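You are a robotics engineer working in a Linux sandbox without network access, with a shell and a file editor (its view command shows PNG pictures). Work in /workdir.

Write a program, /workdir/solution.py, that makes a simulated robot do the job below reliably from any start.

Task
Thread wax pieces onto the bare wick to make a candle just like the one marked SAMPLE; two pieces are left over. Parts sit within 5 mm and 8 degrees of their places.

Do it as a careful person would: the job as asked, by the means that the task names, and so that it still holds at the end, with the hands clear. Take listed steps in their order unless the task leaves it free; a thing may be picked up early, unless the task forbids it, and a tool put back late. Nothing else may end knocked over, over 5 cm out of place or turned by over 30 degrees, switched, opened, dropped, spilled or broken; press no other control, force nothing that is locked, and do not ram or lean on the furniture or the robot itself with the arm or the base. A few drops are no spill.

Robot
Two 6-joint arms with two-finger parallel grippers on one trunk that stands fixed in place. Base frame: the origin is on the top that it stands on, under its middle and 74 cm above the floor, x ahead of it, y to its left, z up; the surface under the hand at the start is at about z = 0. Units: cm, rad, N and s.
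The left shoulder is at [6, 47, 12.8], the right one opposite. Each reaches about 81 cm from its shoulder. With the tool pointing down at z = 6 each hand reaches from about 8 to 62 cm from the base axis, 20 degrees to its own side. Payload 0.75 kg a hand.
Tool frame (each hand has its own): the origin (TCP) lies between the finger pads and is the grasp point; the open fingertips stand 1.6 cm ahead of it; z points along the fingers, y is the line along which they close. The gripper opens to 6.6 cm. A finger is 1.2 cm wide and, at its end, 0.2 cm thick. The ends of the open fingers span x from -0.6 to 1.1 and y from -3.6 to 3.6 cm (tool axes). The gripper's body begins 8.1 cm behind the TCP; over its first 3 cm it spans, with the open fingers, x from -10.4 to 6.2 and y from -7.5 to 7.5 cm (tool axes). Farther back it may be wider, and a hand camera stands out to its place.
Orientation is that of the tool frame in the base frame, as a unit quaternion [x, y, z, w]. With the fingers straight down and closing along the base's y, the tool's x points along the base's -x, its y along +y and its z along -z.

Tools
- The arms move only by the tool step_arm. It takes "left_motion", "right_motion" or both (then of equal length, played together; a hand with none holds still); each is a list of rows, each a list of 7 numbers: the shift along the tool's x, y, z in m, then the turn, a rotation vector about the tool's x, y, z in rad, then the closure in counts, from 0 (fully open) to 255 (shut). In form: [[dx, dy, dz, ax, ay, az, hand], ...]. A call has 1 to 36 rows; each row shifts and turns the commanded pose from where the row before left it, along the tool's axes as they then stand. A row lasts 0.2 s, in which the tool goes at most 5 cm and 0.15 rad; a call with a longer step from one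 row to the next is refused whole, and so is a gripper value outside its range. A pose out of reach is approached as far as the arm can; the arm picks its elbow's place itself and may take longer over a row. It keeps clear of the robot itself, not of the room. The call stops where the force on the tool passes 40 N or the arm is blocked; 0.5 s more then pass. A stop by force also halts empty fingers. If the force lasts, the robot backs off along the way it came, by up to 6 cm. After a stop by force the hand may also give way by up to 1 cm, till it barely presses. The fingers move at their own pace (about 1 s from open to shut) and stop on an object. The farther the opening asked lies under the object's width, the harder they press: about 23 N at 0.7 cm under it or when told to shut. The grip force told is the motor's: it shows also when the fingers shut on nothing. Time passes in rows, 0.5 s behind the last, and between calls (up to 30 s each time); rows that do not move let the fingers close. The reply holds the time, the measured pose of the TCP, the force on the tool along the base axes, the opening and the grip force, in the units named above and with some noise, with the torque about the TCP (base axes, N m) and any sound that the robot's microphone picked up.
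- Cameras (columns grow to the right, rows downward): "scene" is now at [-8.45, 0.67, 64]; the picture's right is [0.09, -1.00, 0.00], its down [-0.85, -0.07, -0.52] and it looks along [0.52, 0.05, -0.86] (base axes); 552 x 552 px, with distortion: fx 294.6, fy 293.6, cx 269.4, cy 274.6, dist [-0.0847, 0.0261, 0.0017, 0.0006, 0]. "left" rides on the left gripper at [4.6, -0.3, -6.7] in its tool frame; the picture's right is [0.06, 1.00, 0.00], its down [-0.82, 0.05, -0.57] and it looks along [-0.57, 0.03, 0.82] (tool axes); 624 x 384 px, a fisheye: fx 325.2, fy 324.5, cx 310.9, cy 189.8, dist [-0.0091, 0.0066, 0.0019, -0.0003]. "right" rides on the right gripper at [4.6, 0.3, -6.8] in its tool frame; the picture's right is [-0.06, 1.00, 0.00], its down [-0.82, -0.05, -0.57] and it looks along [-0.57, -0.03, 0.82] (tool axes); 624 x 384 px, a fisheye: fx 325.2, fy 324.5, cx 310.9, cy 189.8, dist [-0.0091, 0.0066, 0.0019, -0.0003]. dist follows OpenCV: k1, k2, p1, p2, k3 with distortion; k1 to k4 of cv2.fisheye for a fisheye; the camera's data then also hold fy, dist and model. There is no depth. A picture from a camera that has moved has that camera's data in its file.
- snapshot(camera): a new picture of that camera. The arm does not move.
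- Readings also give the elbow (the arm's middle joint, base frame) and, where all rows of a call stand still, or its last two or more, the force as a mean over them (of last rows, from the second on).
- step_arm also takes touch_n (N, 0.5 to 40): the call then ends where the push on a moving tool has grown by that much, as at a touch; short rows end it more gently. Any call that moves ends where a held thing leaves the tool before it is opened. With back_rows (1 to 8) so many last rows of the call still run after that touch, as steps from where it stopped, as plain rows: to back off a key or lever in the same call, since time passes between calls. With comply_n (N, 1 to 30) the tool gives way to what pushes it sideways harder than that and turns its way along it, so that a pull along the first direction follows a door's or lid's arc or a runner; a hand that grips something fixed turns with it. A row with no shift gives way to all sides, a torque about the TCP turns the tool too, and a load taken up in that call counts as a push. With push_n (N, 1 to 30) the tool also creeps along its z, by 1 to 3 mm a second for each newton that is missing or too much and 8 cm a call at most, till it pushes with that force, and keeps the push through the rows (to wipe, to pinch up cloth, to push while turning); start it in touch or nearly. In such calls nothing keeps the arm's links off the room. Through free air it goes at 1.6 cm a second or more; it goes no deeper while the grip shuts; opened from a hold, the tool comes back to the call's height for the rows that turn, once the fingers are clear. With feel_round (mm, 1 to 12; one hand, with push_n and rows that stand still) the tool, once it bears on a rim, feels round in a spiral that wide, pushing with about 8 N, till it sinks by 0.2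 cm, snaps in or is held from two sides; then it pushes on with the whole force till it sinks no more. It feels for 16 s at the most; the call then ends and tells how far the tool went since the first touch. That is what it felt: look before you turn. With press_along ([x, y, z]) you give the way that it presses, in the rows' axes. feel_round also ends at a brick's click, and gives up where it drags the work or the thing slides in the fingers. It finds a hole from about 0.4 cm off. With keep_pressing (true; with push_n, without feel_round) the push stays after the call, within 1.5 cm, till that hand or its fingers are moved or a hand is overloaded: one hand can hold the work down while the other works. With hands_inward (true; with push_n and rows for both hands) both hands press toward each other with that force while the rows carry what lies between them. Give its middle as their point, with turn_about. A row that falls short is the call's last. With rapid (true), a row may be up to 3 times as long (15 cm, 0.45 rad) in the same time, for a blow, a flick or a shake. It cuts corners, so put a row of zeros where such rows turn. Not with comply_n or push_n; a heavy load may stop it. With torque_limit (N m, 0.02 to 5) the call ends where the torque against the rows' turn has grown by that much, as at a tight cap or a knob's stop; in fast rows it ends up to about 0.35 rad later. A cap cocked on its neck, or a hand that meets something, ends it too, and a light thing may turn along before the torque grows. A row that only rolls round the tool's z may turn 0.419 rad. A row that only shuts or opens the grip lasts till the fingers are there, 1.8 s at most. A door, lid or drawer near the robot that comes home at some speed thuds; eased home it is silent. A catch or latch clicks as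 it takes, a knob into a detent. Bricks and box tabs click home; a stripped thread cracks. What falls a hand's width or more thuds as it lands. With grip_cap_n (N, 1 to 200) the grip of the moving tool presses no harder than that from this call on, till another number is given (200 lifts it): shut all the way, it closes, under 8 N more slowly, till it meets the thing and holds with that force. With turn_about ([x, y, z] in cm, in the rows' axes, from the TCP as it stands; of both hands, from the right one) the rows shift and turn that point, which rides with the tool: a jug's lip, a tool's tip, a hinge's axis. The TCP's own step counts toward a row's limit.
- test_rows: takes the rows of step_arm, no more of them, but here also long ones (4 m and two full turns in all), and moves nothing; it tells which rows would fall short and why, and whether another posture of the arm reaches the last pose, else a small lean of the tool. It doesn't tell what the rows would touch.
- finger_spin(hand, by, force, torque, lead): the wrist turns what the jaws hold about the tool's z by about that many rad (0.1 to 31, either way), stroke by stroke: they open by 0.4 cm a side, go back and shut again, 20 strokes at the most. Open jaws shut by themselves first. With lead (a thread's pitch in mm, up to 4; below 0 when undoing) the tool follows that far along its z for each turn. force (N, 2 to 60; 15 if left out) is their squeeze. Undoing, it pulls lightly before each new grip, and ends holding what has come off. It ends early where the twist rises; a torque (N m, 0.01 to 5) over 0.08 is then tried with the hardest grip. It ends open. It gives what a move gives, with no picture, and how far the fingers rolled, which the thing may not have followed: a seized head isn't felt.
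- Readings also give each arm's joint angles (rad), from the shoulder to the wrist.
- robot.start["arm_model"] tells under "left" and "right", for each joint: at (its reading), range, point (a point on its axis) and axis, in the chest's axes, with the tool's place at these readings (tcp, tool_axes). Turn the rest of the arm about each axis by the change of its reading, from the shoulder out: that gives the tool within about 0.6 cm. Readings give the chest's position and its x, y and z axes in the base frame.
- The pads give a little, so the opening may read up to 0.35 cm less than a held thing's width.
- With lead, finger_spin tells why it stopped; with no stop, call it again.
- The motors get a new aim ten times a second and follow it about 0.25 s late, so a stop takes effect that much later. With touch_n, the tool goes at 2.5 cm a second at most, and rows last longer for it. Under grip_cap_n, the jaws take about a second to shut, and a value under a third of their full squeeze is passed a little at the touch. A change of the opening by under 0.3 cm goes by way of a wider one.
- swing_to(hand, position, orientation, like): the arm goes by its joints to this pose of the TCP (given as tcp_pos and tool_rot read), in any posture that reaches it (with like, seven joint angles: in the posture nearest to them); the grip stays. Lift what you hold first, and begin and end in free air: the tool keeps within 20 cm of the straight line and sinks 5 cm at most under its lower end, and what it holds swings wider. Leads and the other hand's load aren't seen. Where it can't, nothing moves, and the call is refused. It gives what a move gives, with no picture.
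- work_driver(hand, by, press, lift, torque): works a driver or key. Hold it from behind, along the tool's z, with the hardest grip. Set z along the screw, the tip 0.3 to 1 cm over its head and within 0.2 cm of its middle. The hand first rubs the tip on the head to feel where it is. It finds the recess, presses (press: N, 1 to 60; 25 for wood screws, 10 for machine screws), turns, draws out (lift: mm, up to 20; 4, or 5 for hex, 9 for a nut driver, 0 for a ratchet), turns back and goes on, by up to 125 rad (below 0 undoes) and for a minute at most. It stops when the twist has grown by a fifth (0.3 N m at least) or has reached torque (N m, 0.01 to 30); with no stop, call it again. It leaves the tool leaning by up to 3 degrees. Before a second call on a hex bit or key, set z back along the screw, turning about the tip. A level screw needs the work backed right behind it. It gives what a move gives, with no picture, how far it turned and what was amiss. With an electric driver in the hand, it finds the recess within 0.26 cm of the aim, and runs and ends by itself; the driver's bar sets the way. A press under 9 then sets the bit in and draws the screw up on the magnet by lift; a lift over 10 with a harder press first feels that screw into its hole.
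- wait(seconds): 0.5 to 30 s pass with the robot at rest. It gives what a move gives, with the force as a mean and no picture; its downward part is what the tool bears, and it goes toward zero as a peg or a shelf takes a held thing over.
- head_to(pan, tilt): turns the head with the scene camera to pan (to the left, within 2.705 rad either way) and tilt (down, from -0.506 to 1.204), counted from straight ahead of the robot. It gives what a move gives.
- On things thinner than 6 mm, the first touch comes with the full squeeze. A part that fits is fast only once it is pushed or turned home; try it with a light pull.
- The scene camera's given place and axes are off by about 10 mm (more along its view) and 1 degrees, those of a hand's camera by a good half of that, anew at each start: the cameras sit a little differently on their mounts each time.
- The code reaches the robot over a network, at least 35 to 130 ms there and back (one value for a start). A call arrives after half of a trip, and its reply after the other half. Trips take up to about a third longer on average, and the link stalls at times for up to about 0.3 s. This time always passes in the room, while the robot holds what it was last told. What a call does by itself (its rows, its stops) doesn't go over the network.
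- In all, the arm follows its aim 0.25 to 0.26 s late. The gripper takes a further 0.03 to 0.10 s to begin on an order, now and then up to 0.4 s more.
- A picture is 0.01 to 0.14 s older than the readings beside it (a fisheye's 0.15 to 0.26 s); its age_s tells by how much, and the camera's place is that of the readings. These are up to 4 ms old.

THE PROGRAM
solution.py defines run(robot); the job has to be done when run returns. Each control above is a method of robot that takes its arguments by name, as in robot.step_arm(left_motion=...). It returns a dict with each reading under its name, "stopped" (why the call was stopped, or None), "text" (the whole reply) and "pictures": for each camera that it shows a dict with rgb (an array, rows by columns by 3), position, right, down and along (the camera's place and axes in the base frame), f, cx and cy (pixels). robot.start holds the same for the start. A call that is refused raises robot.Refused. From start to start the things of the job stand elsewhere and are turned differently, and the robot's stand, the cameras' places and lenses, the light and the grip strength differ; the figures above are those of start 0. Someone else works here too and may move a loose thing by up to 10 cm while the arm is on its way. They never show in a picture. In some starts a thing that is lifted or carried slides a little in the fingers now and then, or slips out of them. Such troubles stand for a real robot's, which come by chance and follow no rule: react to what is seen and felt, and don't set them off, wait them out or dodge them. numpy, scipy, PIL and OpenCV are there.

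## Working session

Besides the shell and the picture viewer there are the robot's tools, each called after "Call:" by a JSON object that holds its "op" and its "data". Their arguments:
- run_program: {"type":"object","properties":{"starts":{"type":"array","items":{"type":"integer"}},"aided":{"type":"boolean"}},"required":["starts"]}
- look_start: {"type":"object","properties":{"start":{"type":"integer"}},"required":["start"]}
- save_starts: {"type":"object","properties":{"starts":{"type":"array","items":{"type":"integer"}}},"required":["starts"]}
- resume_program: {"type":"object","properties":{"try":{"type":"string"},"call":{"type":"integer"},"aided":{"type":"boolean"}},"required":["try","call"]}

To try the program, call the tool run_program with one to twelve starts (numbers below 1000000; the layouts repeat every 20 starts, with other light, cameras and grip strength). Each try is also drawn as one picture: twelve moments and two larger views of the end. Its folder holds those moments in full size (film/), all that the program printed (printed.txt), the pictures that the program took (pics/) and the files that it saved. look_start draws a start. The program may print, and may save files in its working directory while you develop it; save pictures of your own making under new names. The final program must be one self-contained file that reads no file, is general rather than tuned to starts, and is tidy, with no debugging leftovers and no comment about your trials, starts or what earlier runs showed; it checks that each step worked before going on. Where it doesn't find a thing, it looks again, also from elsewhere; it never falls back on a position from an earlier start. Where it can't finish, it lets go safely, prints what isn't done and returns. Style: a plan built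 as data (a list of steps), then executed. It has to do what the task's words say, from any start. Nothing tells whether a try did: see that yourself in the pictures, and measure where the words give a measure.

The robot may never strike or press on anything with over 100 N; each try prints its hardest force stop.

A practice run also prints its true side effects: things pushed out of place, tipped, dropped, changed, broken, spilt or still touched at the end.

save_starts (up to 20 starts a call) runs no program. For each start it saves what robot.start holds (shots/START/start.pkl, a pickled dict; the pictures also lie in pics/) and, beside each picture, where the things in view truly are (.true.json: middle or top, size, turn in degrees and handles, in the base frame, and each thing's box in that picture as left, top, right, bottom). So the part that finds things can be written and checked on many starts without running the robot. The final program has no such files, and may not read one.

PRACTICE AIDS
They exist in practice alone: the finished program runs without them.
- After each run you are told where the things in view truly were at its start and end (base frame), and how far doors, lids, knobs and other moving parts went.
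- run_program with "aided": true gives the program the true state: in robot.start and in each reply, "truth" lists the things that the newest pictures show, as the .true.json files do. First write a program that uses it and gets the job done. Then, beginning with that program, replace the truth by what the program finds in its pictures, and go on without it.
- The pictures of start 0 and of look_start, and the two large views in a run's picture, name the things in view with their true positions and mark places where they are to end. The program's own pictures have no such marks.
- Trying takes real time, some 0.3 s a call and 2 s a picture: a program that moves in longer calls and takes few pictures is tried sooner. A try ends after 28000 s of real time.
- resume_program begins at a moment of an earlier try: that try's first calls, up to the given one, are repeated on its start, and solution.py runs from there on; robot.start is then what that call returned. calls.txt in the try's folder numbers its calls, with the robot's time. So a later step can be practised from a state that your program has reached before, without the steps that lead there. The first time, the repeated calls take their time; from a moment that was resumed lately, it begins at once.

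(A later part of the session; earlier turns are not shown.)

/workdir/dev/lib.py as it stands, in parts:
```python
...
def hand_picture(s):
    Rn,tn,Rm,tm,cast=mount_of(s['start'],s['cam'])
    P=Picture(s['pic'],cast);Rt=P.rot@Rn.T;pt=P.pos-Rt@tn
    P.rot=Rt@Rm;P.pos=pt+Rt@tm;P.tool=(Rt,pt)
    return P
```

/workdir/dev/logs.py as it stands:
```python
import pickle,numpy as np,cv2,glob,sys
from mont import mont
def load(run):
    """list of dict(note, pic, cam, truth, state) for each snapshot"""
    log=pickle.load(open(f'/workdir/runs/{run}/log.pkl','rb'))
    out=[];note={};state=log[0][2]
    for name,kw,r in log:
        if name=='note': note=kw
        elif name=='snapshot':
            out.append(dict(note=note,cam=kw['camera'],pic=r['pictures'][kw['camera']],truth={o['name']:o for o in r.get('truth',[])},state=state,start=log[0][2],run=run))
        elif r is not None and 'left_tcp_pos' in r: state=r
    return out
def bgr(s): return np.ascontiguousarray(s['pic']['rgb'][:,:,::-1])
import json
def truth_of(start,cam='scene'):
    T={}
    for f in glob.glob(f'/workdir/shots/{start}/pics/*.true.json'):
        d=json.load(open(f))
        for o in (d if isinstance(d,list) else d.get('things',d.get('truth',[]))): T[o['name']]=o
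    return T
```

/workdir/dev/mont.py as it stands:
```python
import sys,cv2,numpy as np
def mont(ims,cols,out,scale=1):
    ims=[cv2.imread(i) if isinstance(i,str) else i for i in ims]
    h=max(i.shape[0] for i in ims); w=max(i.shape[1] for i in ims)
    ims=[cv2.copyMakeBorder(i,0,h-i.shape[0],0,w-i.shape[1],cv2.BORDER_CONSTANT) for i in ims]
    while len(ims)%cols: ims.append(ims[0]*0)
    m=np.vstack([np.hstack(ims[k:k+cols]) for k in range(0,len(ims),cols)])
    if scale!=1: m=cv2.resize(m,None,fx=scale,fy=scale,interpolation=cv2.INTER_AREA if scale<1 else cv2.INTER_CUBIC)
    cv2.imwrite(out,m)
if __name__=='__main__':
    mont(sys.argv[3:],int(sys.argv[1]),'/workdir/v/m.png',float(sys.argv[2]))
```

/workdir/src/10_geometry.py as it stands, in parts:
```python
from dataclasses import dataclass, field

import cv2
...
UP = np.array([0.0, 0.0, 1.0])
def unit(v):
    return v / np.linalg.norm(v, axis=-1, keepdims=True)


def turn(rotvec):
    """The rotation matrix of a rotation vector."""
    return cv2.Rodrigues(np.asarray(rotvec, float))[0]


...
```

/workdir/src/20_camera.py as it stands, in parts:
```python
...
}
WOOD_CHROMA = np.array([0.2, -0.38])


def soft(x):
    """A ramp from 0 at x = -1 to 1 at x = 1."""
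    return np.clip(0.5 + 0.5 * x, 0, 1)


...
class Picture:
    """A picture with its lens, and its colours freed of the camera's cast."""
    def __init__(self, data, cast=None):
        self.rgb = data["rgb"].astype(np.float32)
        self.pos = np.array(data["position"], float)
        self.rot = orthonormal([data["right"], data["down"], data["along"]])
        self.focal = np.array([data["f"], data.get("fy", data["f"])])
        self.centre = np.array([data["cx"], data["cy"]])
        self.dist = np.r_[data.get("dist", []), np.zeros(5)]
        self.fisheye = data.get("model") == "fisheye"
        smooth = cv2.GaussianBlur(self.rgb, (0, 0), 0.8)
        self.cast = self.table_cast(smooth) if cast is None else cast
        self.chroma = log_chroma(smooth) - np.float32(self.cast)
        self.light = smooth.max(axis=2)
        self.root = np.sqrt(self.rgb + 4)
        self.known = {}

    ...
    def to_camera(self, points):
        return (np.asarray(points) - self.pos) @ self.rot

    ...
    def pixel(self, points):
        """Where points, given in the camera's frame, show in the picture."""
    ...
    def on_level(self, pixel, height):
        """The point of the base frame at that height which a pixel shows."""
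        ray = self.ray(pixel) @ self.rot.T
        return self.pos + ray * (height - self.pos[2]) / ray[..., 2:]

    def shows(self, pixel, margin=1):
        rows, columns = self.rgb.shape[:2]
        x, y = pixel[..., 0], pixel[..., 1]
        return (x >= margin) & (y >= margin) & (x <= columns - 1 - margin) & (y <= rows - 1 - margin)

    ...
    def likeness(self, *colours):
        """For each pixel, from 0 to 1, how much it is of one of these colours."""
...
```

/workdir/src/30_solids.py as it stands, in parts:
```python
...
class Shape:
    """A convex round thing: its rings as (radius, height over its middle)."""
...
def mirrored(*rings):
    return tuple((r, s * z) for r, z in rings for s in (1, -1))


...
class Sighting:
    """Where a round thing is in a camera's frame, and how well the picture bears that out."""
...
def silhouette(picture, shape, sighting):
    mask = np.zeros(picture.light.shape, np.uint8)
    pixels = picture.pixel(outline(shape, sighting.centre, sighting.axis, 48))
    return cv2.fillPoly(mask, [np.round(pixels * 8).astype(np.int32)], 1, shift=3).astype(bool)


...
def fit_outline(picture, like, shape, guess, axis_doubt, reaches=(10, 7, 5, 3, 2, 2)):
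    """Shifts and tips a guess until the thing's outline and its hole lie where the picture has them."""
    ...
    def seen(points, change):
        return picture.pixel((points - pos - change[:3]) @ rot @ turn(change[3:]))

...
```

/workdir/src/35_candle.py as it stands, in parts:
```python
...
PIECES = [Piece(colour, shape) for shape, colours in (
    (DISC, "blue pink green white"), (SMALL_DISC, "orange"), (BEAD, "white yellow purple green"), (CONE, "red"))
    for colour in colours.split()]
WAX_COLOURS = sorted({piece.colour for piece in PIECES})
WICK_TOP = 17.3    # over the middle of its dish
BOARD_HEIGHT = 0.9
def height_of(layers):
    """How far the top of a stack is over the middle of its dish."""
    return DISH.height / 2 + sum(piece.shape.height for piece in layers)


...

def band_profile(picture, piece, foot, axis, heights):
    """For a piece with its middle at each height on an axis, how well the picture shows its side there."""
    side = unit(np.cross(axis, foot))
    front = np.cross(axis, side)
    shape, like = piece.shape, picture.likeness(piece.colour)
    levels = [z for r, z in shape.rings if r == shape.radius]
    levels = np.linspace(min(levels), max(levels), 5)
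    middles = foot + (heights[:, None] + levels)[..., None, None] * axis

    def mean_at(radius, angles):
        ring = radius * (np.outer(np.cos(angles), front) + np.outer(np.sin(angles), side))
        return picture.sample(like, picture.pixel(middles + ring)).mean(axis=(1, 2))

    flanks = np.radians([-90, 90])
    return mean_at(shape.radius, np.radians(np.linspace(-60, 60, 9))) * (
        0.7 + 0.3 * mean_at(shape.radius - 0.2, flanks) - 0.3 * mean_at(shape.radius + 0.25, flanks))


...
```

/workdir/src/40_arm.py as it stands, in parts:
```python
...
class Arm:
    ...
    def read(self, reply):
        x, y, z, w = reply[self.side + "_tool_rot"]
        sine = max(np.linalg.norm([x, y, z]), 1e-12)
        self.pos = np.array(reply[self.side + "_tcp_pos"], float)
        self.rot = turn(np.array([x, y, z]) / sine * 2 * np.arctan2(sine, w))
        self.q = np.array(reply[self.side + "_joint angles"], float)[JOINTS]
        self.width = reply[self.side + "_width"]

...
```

View /workdir/v/m.png

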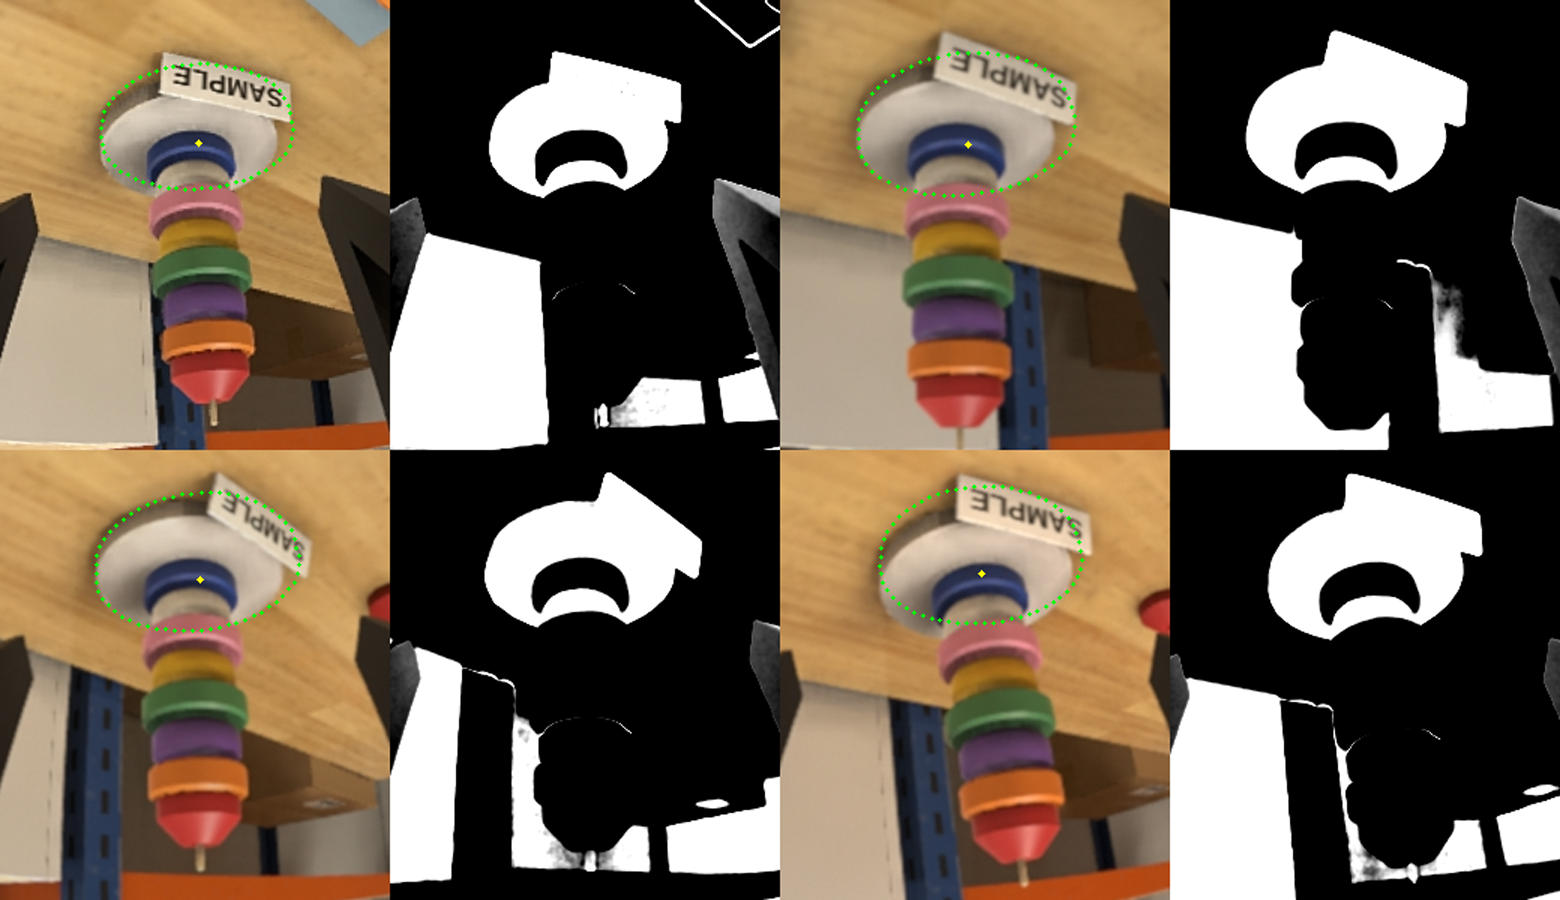

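```bash
cd /workdir && python3 - <<'E'
p='src/35_candle.py';s=open(p).read()
i=s.index('def band_profile(')
s=s[:i]+'''def stack_line(picture, foot, axis):
    """The foot and axis near a guess along which the most bands of wax colours are centred."""
    side = unit(np.cross(axis, foot))
    heights, offsets = np.arange(0, WICK_TOP, 0.2), np.arange(-7, 7.01, 0.1)
    pixels = picture.pixel(foot + heights[:, None, None] * axis + offsets[:, None] * side)
    across = np.abs(np.arange(-3.4, 3.41, 0.1))
    kernel = (across < 2.3) / np.sum(across < 2.3) - (across > 2.4) / np.sum(across > 2.4)
    bands = np.array([cv2.filter2D(picture.sample(picture.likeness(colour), pixels), -1, np.tile(kernel / 5, (5, 1)))
                      for colour in WAX_COLOURS if colour != "white"])
    rows, columns = np.arange(len(heights))[:, None], np.flatnonzero(np.abs(offsets) < 3.5)
    slopes = np.linspace(-0.08, 0.08, 17)
    merit = np.array([bands[:, rows, columns + np.round(slope * heights[:, None] / 0.1).astype(int)].max(axis=1).sum(axis=0)
                      for slope in slopes]) - 20 * slopes[:, None] ** 2
    slope, column = np.unravel_index(np.argmax(ndimage.gaussian_filter(merit, 1)), merit.shape)
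    return foot + offsets[columns[column]] * side, unit(axis + slopes[slope] * side)


def band_profile(picture, piece, foot, axis, heights):
    """For a piece with its middle at each height: how much its front has its colour, and its width."""
    side = unit(np.cross(axis, foot))
    front = np.cross(axis, side)
    shape, like = piece.shape, picture.likeness(piece.colour)
    levels = [z for r, z in shape.rings if r == shape.radius]
    middles = foot + (heights[:, None] + np.linspace(min(levels), max(levels), 5))[..., None, None] * axis

    def mean_at(radius, degrees):
        angles = np.radians(degrees)
        ring = radius * (np.outer(np.cos(angles), front) + np.outer(np.sin(angles), side))
        return picture.sample(like, picture.pixel(middles + ring)).mean(axis=(1, 2))

    return (mean_at(shape.radius, np.linspace(-60, 60, 9)),
            np.maximum(mean_at(shape.radius - 0.25, [-90, 90]) - mean_at(shape.radius + 0.25, [-90, 90]), 0))


def read_stack(picture, foot, axis):
    """The pieces on a dish from the bottom up, and how well the worst of them shows."""
    foot, axis = stack_line(picture, foot, axis)
    step = 0.1
    heights = np.arange(-2, WICK_TOP + 4, step)
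    first = int(round((height_of([]) - heights[0]) / step))
    best = (0.0, [], 0.0)
    for farther in np.arange(-2.4, 2.5, 0.8):
        place = foot + farther * unit(foot)
        profiles = {piece: band_profile(picture, piece, place, axis, heights) for piece in PIECES}
        stacks = {first + slip: (-0.001 * slip ** 2, [], 1.0) for slip in range(-20, 21, 2)}
        for level in range(len(heights) - 25):
            if level not in stacks:
                continue
            total, layers, worst = stacks[level]
            for piece in PIECES:
                if piece in layers or height_of(layers + [piece]) > WICK_TOP - 0.5:
                    continue
                rise = int(round(piece.shape.height / step))
                front, wide = (profile[level + rise // 2] for profile in profiles[piece])
                gain = front * (0.2 + 0.8 * wide if piece.colour == "white" else 0.7 + 0.5 * wide) - 0.25
                for slip in (-1, 0, 1):
                    stack = (total + gain - 0.05 * abs(slip), layers + [piece], min(worst, front))
                    if stack[0] > stacks.get(level + rise + slip, (-np.inf,))[0]:
                        stacks[level + rise + slip] = stack
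        best = max(best, *stacks.values(), key=lambda stack: stack[0])
    return best[1], float(best[2])


# ------------------------------------------------------------------ the table in the scene camera

TABLE = np.mgrid[-14:62:0.4, -52:52:0.4]


def places_on_table(picture, like, shape, count):
    """Where on the table, best first, a patch of that likeness has the thing's size."""
    height = shape.height / 2 + BOARD_HEIGHT / 2
    grid = np.stack([*TABLE, np.full(TABLE.shape[1:], height)], axis=-1)
    local = picture.to_camera(grid)
    pixels = picture.pixel(local)
    shown = picture.shows(pixels) & (local[..., 2] > 0.5 * np.linalg.norm(local, axis=-1))
    radii = 0.4 * np.hypot(*np.mgrid[-20:21, -20:21])
    core, ring = radii < shape.radius - 0.1, np.abs(radii - shape.radius - 1.1) < 0.6
    match = cv2.filter2D(picture.sample(like, pixels) * shown, -1, core / core.sum() - 0.8 * ring / ring.sum())
    places = []
    for _ in range(count):
        best = np.unravel_index(np.argmax(match), match.shape)
        if match[best] < 0.25:
            break
        places.append(grid[best])
        match[np.linalg.norm(grid - grid[best], axis=-1) < 1.5 * shape.radius] = 0
    return places


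def hidden_by_candle(picture, foot):
    """The pixels that a dish and a whole candle on it could cover."""
    mask = silhouette(picture, Shape("dish", mirrored((DISH.radius + 0.3, 0.6))), Sighting(picture.to_camera(foot), UP @ picture.rot))
    candle = Shape("candle", mirrored((3.4, 8.5)))
    return mask | silhouette(picture, candle, Sighting(picture.to_camera(foot + 8.5 * UP), UP @ picture.rot))


def find_dishes(picture):
    """The middles of the sample's dish and of the bare one; None for one that is not seen."""
    dishes = []
    for place in places_on_table(picture, picture.likeness("white", "blue"), DISH, 6):
        guess = Sighting(picture.to_camera(place), UP @ picture.rot)
        fit = fit_outline(picture, picture.likeness("white"), DISH, guess, 0.02, (4, 3, 2, 2))
        centre = picture.on_level(picture.pixel(fit.centre), DISH.height / 2)
        sized = soft((0.12 - abs(np.log(np.linalg.norm(fit.centre) / np.linalg.norm(picture.to_camera(centre))))) / 0.04)
        column = silhouette(picture, Shape("candle", mirrored((2.0, 6))), Sighting(picture.to_camera(centre + 9 * UP), guess.axis))
        bands = [picture.likeness(colour)[column].mean() for colour in WAX_COLOURS if colour != "white"]
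        dishes.append((centre, fit.score * sized, np.minimum(bands, 0.04).sum() / 0.04 * (fit.fill > 0.35)))
    if not dishes:
        return None, None
    sample, _, colours = max(dishes, key=lambda dish: dish[2])
    bare, score, _ = max(dishes, key=lambda dish: dish[1] * (dish[0] is not sample or colours < 3.5))
    return (sample if colours >= 3.5 else None), (bare if score > 0.5 else None)


def find_pieces(picture, pieces, hidden):
    """The middles of these loose pieces, leaving out those that are not seen."""
    fits = []
    for piece in pieces:
        like = picture.likeness(piece.colour) * ~hidden
        for place in places_on_table(picture, like, piece.shape, 6):
            guess = Sighting(picture.to_camera(place), UP @ picture.rot)
            fit = fit_outline(picture, like, piece.shape, guess, 0.15, (3, 2, 2))
            centre = picture.on_level(picture.pixel(fit.centre), place[2])
            size = np.log(np.linalg.norm(picture.to_camera(centre)) / np.linalg.norm(fit.centre))
            fits.append((fit.score * np.exp(-0.5 * (size / 0.12) ** 2), piece, centre))
    found = {}
    for score, piece, centre in sorted(fits, key=lambda fit: -fit[0]):
        if score > 0.15 and piece not in found and all(np.linalg.norm(centre - other) > 2 for other in found.values()):
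            found[piece] = centre
    return found
'''
open(p,'w').write(s)
E
cd dev && cat > t10.py <<'E'
from logs import *; from lib import *
import time
rng=np.random.default_rng(0)
want='blue disc,white bead,pink disc,yellow bead,green disc,purple bead,orange small disc,red cone'
for r in ('005_start0','005_start2','005_start8','005_start12'):
    L=load(r);T={}
    for s in L: T.update(s['truth'])
    for s in L:
        if s['note']['what']=='sample':
            P=hand_picture(s);D=np.array(T['sample candle']['centre']) if 'sample candle' in T else np.array(truth_of(int(r[9:])+20)['sample candle']['centre']);D[2]=.6
            out=[]
            for k in range(10):
                t=time.time();l,w=read_stack(P,P.to_camera(D+rng.normal(size=3)*[1.2,1.2,.4]),turn(rng.normal(size=3)*.02)@UP@P.rot)
                l=','.join(map(str,l));out.append(('ok' if l==want else l)+' %.2f'%w)
            print(out,time.time()-t)
E
python3 t10.py
cat > t11.py <<'E'
from logs import *; from lib import *
import time
name=lambda p:f"{p.colour} wax {p.shape.name.split()[-1]}"
def test(tag,pic,T):
    t=time.time();P=Picture(pic);S,D=find_dishes(P);o=[]
    hid=np.zeros(P.light.shape,bool)
    for n,c in(('sample candle',S),('wick dish',D)):
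        if c is None:o.append(n+(' MISSING' if n in T else ' unseen'))
        elif n not in T:o.append(n+' ghost?')
        elif np.linalg.norm((c-T[n]['centre'])[:2])>3:o.append(n+' off %s'%(c-T[n]['centre'])[:2])
    if S is not None: hid|=hidden_by_candle(P,S)
    if D is not None: hid|=silhouette(P,DISH,Sighting(P.to_camera(D),UP@P.rot))
    F=find_pieces(P,PIECES,hid);E=[]
    for p in PIECES:
        n=name(p)
        if p not in F:
            if n in T:o.append(n+' MISSING')
        elif n not in T:o.append(n+' ghost? %s'%F[p])
        else:
            e=np.linalg.norm((F[p]-T[n]['centre'])[:2]);E.append(e)
            if e>3.2:o.append(n+' off %.1f'%e)
    if o: print(tag,'%.1fs max %.1f'%(time.time()-t,max(E)),o)
for r in ('005_start0','005_start2','005_start8','005_start12'):
    s=load(r)[0];test(r,s['pic'],s['truth'])
for k in range(60):
    st=pickle.load(open(f'/workdir/shots/{k}/start.pkl','rb'))
    test(k,st['pictures']['scene'],truth_of(k))
E
ls ../shots/0/pics; python3 t11.py
```

```text
['white disc,blue disc,white bead,pink disc,yellow bead,green disc,purple bead,orange small disc 0.89', 'ok 0.88', 'white bead,white disc,blue disc,purple bead,pink disc,yellow bead,green disc 0.00', 'white disc,blue disc,white bead,pink disc,yellow bead,green disc,purple bead,orange small disc 0.76', 'white disc,blue disc,white bead,pink disc,yellow bead,green disc,purple bead,orange small disc 0.85', 'white bead,blue disc,white disc,pink disc,yellow bead,green disc,purple bead,orange small disc 0.46', 'white bead,blue disc,white disc,pink disc,yellow bead,green disc,purple bead,orange small disc 0.65', 'ok 0.85', 'ok 0.87', 'white bead,blue disc,white disc,pink disc,yellow bead,green disc,purple bead,orange small disc 0.62'] 0.3164241313934326
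['white disc,blue disc,white bead,pink disc,yellow bead,green disc,purple bead,orange small disc 0.79', 'blue disc,white disc,pink disc,yellow bead,green disc,purple bead,orange small disc,red cone 0.79', 'ok 0.88', 'ok 0.85', 'white disc,blue disc,white bead,pink disc,yellow bead,green disc,purple bead,orange small disc 0.81', 'ok 0.77', 'white disc,blue disc,white bead,pink disc,yellow bead,green disc,purple bead,orange small disc 0.87', 'white disc,blue disc,white bead,pink disc,yellow bead,green disc,purple bead,orange small disc 0.79', 'white bead,blue disc,white disc,pink disc,yellow bead,green disc,purple bead,orange small disc 0.68', 'ok 0.86'] 0.28666067123413086
['ok 0.84', 'white disc,blue disc,white bead,pink disc,yellow bead,green disc,purple bead,orange small disc 0.90', 'ok 0.83', 'white disc,blue disc,white bead,pink disc,yellow bead,green disc,purple bead,orange small disc 0.80', 'white disc,blue disc,white bead,pink disc,yellow bead,green disc,purple bead,orange small disc 0.81', 'white disc,blue disc,white bead,pink disc,yellow bead,green disc,purple bead,orange small disc 0.88', 'white disc,blue disc,white bead,pink disc,yellow bead,green disc,purple bead,orange small disc 0.81', 'ok 0.78', 'blue disc,white disc,pink disc,yellow bead,green disc,purple bead,orange small disc,red cone 0.84', 'white disc,blue disc,white bead,pink disc,yellow bead,green disc,purple bead,orange small disc 0.82'] 0.30347299575805664
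['white disc,blue disc,white bead,pink disc,yellow bead,green disc,purple bead,orange small disc 0.72', 'ok 0.79', 'ok 0.74', 'white disc,blue disc,white bead,pink disc,yellow bead,green disc,purple bead,orange small disc 0.75', 'ok 0.76', 'ok 0.75', 'white disc,blue disc,white bead,pink disc,yellow bead,green disc,purple bead,orange small disc 0.72', 'white disc,blue disc,white bead,pink disc,yellow bead,green disc,purple bead,orange small disc 0.73', 'white bead,blue disc,white disc,pink disc,yellow bead,green disc,purple bead,orange small disc 0.75', 'white bead,white disc,blue disc,purple bead,pink disc,yellow bead,green disc 0.00'] 0.21626830101013184
000_left.json
000_left.png
000_left.true.json
000_right.json
000_right.png
000_right.true.json
000_scene.json
000_scene.png
000_scene.true.json
005_start0 0.8s max 35.0 ['white wax disc off 35.0']
005_start8 0.8s max 1.8 ['sample candle ghost?']
5 0.9s max 4.1 ['sample candle off [-2.61  2.15]', 'orange wax disc off 4.0', 'purple wax bead off 4.1']
13 0.6s max 1.4 ['white wax disc ghost? [33.47  8.78  1.2 ]']
17 0.8s max 3.3 ['white wax disc off 3.3']
18 0.7s max 74.7 ['white wax disc off 74.7', 'white wax bead off 27.2']
24 0.9s max 1.8 ['sample candle MISSING']
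26 0.9s max 56.0 ['green wax disc off 56.0', 'green wax bead off 52.5']
27 0.8s max 3.6 ['pink wax disc off 3.6', 'green wax disc off 3.2', 'white wax disc off 3.6']
32 0.8s max 4.0 ['sample candle off [ 1.58 -3.3 ]', 'wick dish off [ 2.04 -2.41]', 'blue wax disc off 4.0', 'yellow wax bead off 4.0', 'purple wax bead off 3.4', 'green wax bead off 3.6']
34 0.9s max 4.0 ['sample candle MISSING', 'blue wax disc off 3.8', 'pink wax disc off 4.0', 'green wax disc off 3.8', 'red wax cone off 3.3']
36 0.9s max 3.8 ['red wax cone off 3.8']
39 0.8s max 3.9 ['sample candle off [-0.36 -4.12]', 'blue wax disc off 3.9', 'yellow wax bead off 3.6', 'purple wax bead off 3.7', 'green wax bead off 3.7']
43 0.8s max 65.6 ['white wax disc off 65.6', 'white wax bead off 15.4']
44 0.7s max 2.8 ['sample candle MISSING']
47 0.5s max 31.5 ['white wax disc off 31.5', 'white wax bead off 25.5']
53 0.5s max 0.8 ['white wax disc ghost? [32.73  9.87  1.2 ]']
54 0.6s max 1.0 ['sample candle MISSING']
56 0.6s max 76.7 ['white wax disc off 76.7', 'white wax bead off 15.9']
57 0.5s max 3.3 ['white wax disc off 3.3']/workdir/src/35_candle.py:175: RuntimeWarning: Mean of empty slice.
  bands = [picture.likeness(colour)[column].mean() for colour in WAX_COLOURS if colour != "white"]
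numpy/_core/_methods.py:144: RuntimeWarning: invalid value encountered in divide
  ret = ret.dtype.type(ret / rcount)
```

```bash
cd /workdir && python3 - <<'E'
p='src/35_candle.py';s=open(p).read()
i=s.index('def band_profile(');j=s.index('# ------------------------------------------------------------------ the table in')
s=s[:i]+'''def band_profile(picture, piece, foot, axis, heights):
    """For a piece standing at each height: how much its front has its colour, and how well its borders fit."""
    side = unit(np.cross(axis, foot))
    front = np.cross(axis, side)
    shape, like = piece.shape, picture.likeness(piece.colour)
    levels = [z + shape.height / 2 for r, z in shape.rings if r == shape.radius]
    levels, arc, flanks = np.linspace(min(levels), max(levels), 5), np.linspace(-60, 60, 9), [-90, 90]

    def mean_at(radius, degrees, rises):
        angles = np.radians(degrees)
        ring = radius * (np.outer(np.cos(angles), front) + np.outer(np.sin(angles), side))
        points = foot + (heights[:, None] + rises)[..., None, None] * axis + ring
        return picture.sample(like, picture.pixel(points)).mean(axis=(1, 2))

    wide = mean_at(shape.radius - 0.25, flanks, levels) - mean_at(shape.radius + 0.25, flanks, levels)
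    below = mean_at(shape.radius, arc, levels[0] - np.array([0.3, 0.5]))
    return mean_at(shape.radius, arc, levels), np.maximum(wide, 0) / 2 + (1 - below) / 2


def read_stack(picture, foot, axis):
    """The pieces on a dish from the bottom up, and how well the worst of them shows."""
    foot, axis = stack_line(picture, foot, axis)
    step = 0.1
    heights = np.arange(-3, WICK_TOP + 3, step)
    best = (0.0, [], 0.0)
    for farther in np.arange(-3, 3.1, 0.75):
        place = foot + farther * unit(foot - axis * (foot @ axis))
        profiles = {piece: band_profile(picture, piece, place, axis, heights) for piece in PIECES}
        stacks = {level: (-0.01 * (height - height_of([])) ** 2, [], 1.0) for level, height in enumerate(heights[:70])}
        for level in range(len(heights)):
            if level not in stacks:
                continue
            total, layers, worst = stacks[level]
            for piece in (piece for piece in PIECES if piece not in layers):
                front, borders = (profile[level] for profile in profiles[piece])
                gain = front * (borders if piece.colour == "white" else 0.5 + borders) - 0.5
                for slip in (-1, 0, 1):
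                    top = level + int(round(piece.shape.height / step)) + slip
                    stack = (total + gain - 0.08 * abs(slip), layers + [piece], min(worst, front))
                    if stack[0] > stacks.get(top, (-np.inf,))[0]:
                        stacks[top] = stack
        best = max(best, *stacks.values(), key=lambda stack: stack[0])
    return best[1], float(best[2])


'''+s[j:]
open(p,'w').write(s)
E
cd dev; python3 t10.py; cat > t12.py <<'E'
from logs import *; from lib import *
ims=[]
for k in ('r',18,26,43,47,56,24,34,44):
    pic=load('005_start0')[0]['pic'] if k=='r' else pickle.load(open(f'/workdir/shots/{k}/start.pkl','rb'))['pictures']['scene']
    P=Picture(pic);S,D=find_dishes(P);hid=np.zeros(P.light.shape,bool)
    if S is not None: hid|=hidden_by_candle(P,S)
    if D is not None: hid|=silhouette(P,DISH,Sighting(P.to_camera(D),UP@P.rot))
    im=pic['rgb'][:,:,::-1].copy()
    for p,c in find_pieces(P,PIECES,hid).items():
        if p.colour in('white','green'):
            x=P.pixel(P.to_camera(c)).astype(int);cv2.circle(im,tuple(x),15,(255,0,255));cv2.putText(im,str(p),tuple(x+[12,0]),0,.4,(255,0,0))
    ims.append(im[100:480])
mont(ims,3,'/workdir/v/m.png')
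E
python3 t12.py 2>/dev/null
```

```text
['ok 0.83', 'ok 0.87', 'ok 0.88', 'ok 0.83', 'ok 0.82', 'ok 0.86', 'ok 0.84', 'ok 0.82', 'ok 0.86', 'ok 0.87'] 0.32251906394958496
['ok 0.88', 'ok 0.82', 'ok 0.85', 'ok 0.85', 'ok 0.87', 'ok 0.89', 'ok 0.86', 'ok 0.89', 'ok 0.85', 'ok 0.84'] 0.5000729560852051
['ok 0.84', 'ok 0.78', 'ok 0.82', 'ok 0.90', 'ok 0.81', 'ok 0.84', 'ok 0.87', 'ok 0.84', 'ok 0.82', 'ok 0.84'] 0.3705322742462158
['ok 0.68', 'ok 0.75', 'ok 0.70', 'ok 0.76', 'ok 0.68', 'ok 0.68', 'ok 0.67', 'ok 0.67', 'ok 0.71', 'ok 0.79'] 0.4032754898071289
```

View /workdir/v/m.png

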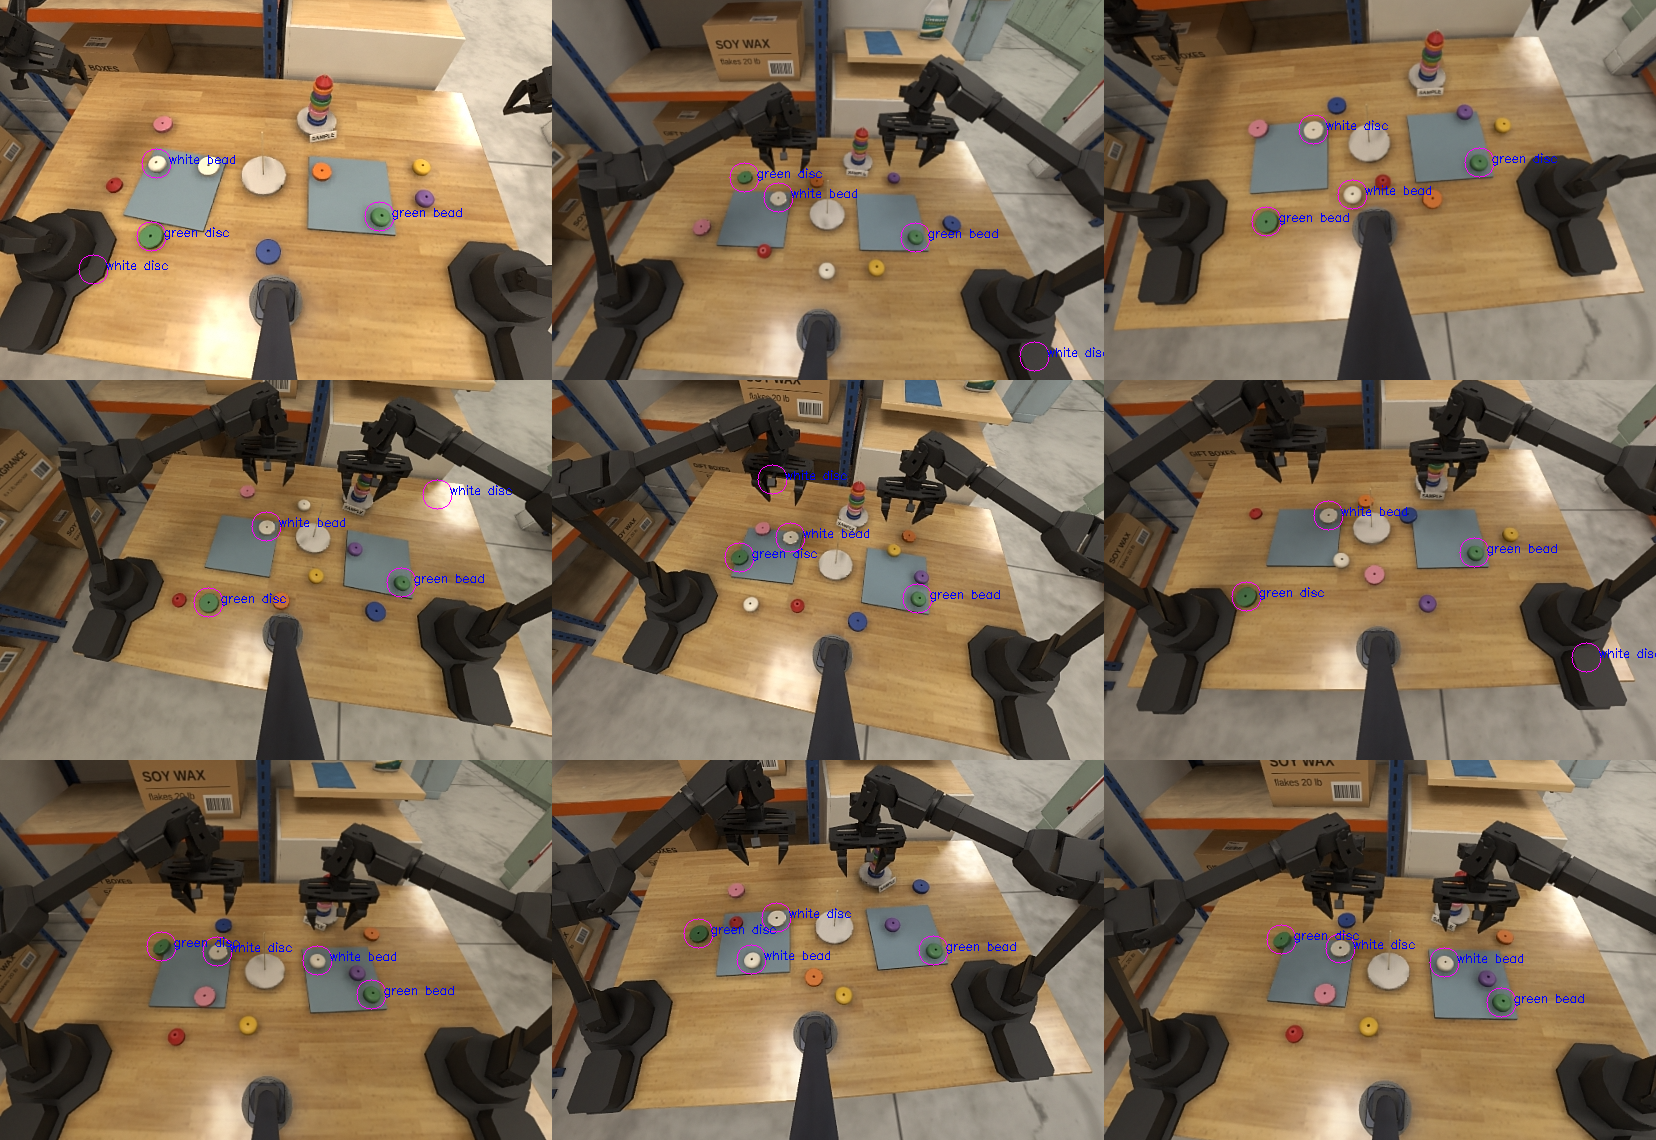

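```bash
cd /workdir && python3 - <<'E'
p='src/20_camera.py';s=open(p).read()
s=s.replace('''        self.light = smooth.max(axis=2)
''','''        red, blue = self.chroma[..., 0], self.chroma[..., 1]
        red[(smooth[..., 0] > CLIPPED) & (red < 0)] = 0
        blue[(smooth[..., 1] > CLIPPED) & (blue > 0)] = 0
        self.light = smooth.max(axis=2)
''').replace('''WOOD_CHROMA = np.array([0.2, -0.38])
''','''WOOD_CHROMA = np.array([0.2, -0.38])
CLIPPED = 245    # a channel over this may truly be brighter, so it tells no tint
''')
open(p,'w').write(s)
p='src/10_geometry.py';s=open(p).read()
s=s.replace('from dataclasses import dataclass, field\n','from dataclasses import dataclass, field, replace\nfrom itertools import permutations\n')
open(p,'w').write(s)
p='src/35_candle.py';s=open(p).read()
i=s.index('def find_dishes(')
s=s[:i]+'''def fit_on_table(picture, like, shape, place, axis_doubt):
    """The middle of a thing near a place on the table, and how well its outline and size fit there."""
    fit = fit_outline(picture, like, shape, Sighting(picture.to_camera(place), UP @ picture.rot), axis_doubt, (4, 3, 2, 2))
    centre = picture.on_level(picture.pixel(fit.centre), place[2])
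    size = np.log(np.linalg.norm(picture.to_camera(centre)) / np.linalg.norm(fit.centre))
    return centre, fit.score * np.exp(-0.5 * (size / 0.15) ** 2)


def lit(picture):
    return soft((picture.light - 0.65 * np.percentile(picture.light, 70)) / 15)


def find_dishes(picture):
    """The middles of the sample's dish and of the bare one; None for one that is not seen."""
    white = picture.likeness("white") * lit(picture)
    dishes = []
    for place in places_on_table(picture, np.maximum(white, picture.likeness("blue")), DISH, 6):
        centre, score = fit_on_table(picture, white, DISH, place, 0.02)
        column = Sighting(picture.to_camera(centre + 8 * UP), UP @ picture.rot)
        column = silhouette(picture, Shape("candle", mirrored((2.0, 7))), column)
        shares = [picture.likeness(colour)[column].sum() / (column.sum() + 1) for colour in WAX_COLOURS if colour != "white"]
        dishes.append((centre, score, np.minimum(shares, 0.04).sum() / 0.04))
    sample = max((dish for dish in dishes if dish[2] > 3.5), key=lambda dish: dish[2], default=[None])
    bare = max((dish for dish in dishes if dish is not sample and dish[1] > 0.45), key=lambda dish: dish[1], default=[None])
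    return sample[0], bare[0]


def find_pieces(picture, pieces, hidden):
    """The middles of these loose pieces, leaving out those that are not seen."""
    found = {}
    for colour in WAX_COLOURS:
        alike = [piece for piece in pieces if piece.colour == colour]
        if not alike:
            continue
        like = picture.likeness(colour) * ~hidden * (lit(picture) if colour == "white" else 1)
        places = places_on_table(picture, like, alike[0].shape, 4 + len(alike))
        fits = [[fit_on_table(picture, like, piece.shape, place, 0.15) for place in places] + 2 * [(None, 0.12)]
                for piece in alike]
        choice = max(permutations(range(len(places) + 2), len(alike)),
                     key=lambda choice: np.prod([fit[k][1] for fit, k in zip(fits, choice)]))
        found.update({piece: fit[k][0] for piece, fit, k in zip(alike, fits, choice) if k < len(places)})
    return found
'''
open(p,'w').write(s)
E
cd dev; python3 - <<'E'
s=open('t11.py').read()
s=s.replace("np.linalg.norm((c-T[n]['centre'])[:2])>3","np.linalg.norm((c-T[n]['centre']-off)[:2])>1.6").replace("    hid=np.zeros","    off=D-T['wick dish']['centre'] if D is not None else np.zeros(3)\n    hid=np.zeros")
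s=s.replace("(F[p]-T[n]['centre'])[:2]","(F[p]-T[n]['centre']-off)[:2]").replace("e>3.2","e>2.2").replace("%(c-T[n]['centre'])[:2]","%(c-T[n]['centre']-off)[:2]")
open('t11.py','w').write(s)
E
python3 t11.py
```

```text
005_start8 0.6s max 1.4 ['sample candle ghost?']
5 0.9s max 1.7 ['sample candle off [-1.66 -0.05]']
10 0.6s max 1.7 ['sample candle off [-1.67  0.78]']
13 0.7s max 0.7 ['white wax disc ghost? [33.48  8.77  1.2 ]']
14 0.8s max 0.7 ['sample candle MISSING']
18 0.8s max 1.7 ['sample candle off [-1.75 -0.16]']
24 1.0s max 0.9 ['sample candle MISSING']
34 1.1s max 1.4 ['sample candle MISSING']
36 0.9s max 3.0 ['green wax disc off 2.2', 'red wax cone off 3.0']
44 0.8s max 1.1 ['sample candle MISSING']
53 0.8s max 0.8 ['white wax disc ghost? [33.05  9.91  1.2 ]']
54 0.9s max 1.1 ['sample candle MISSING']
```

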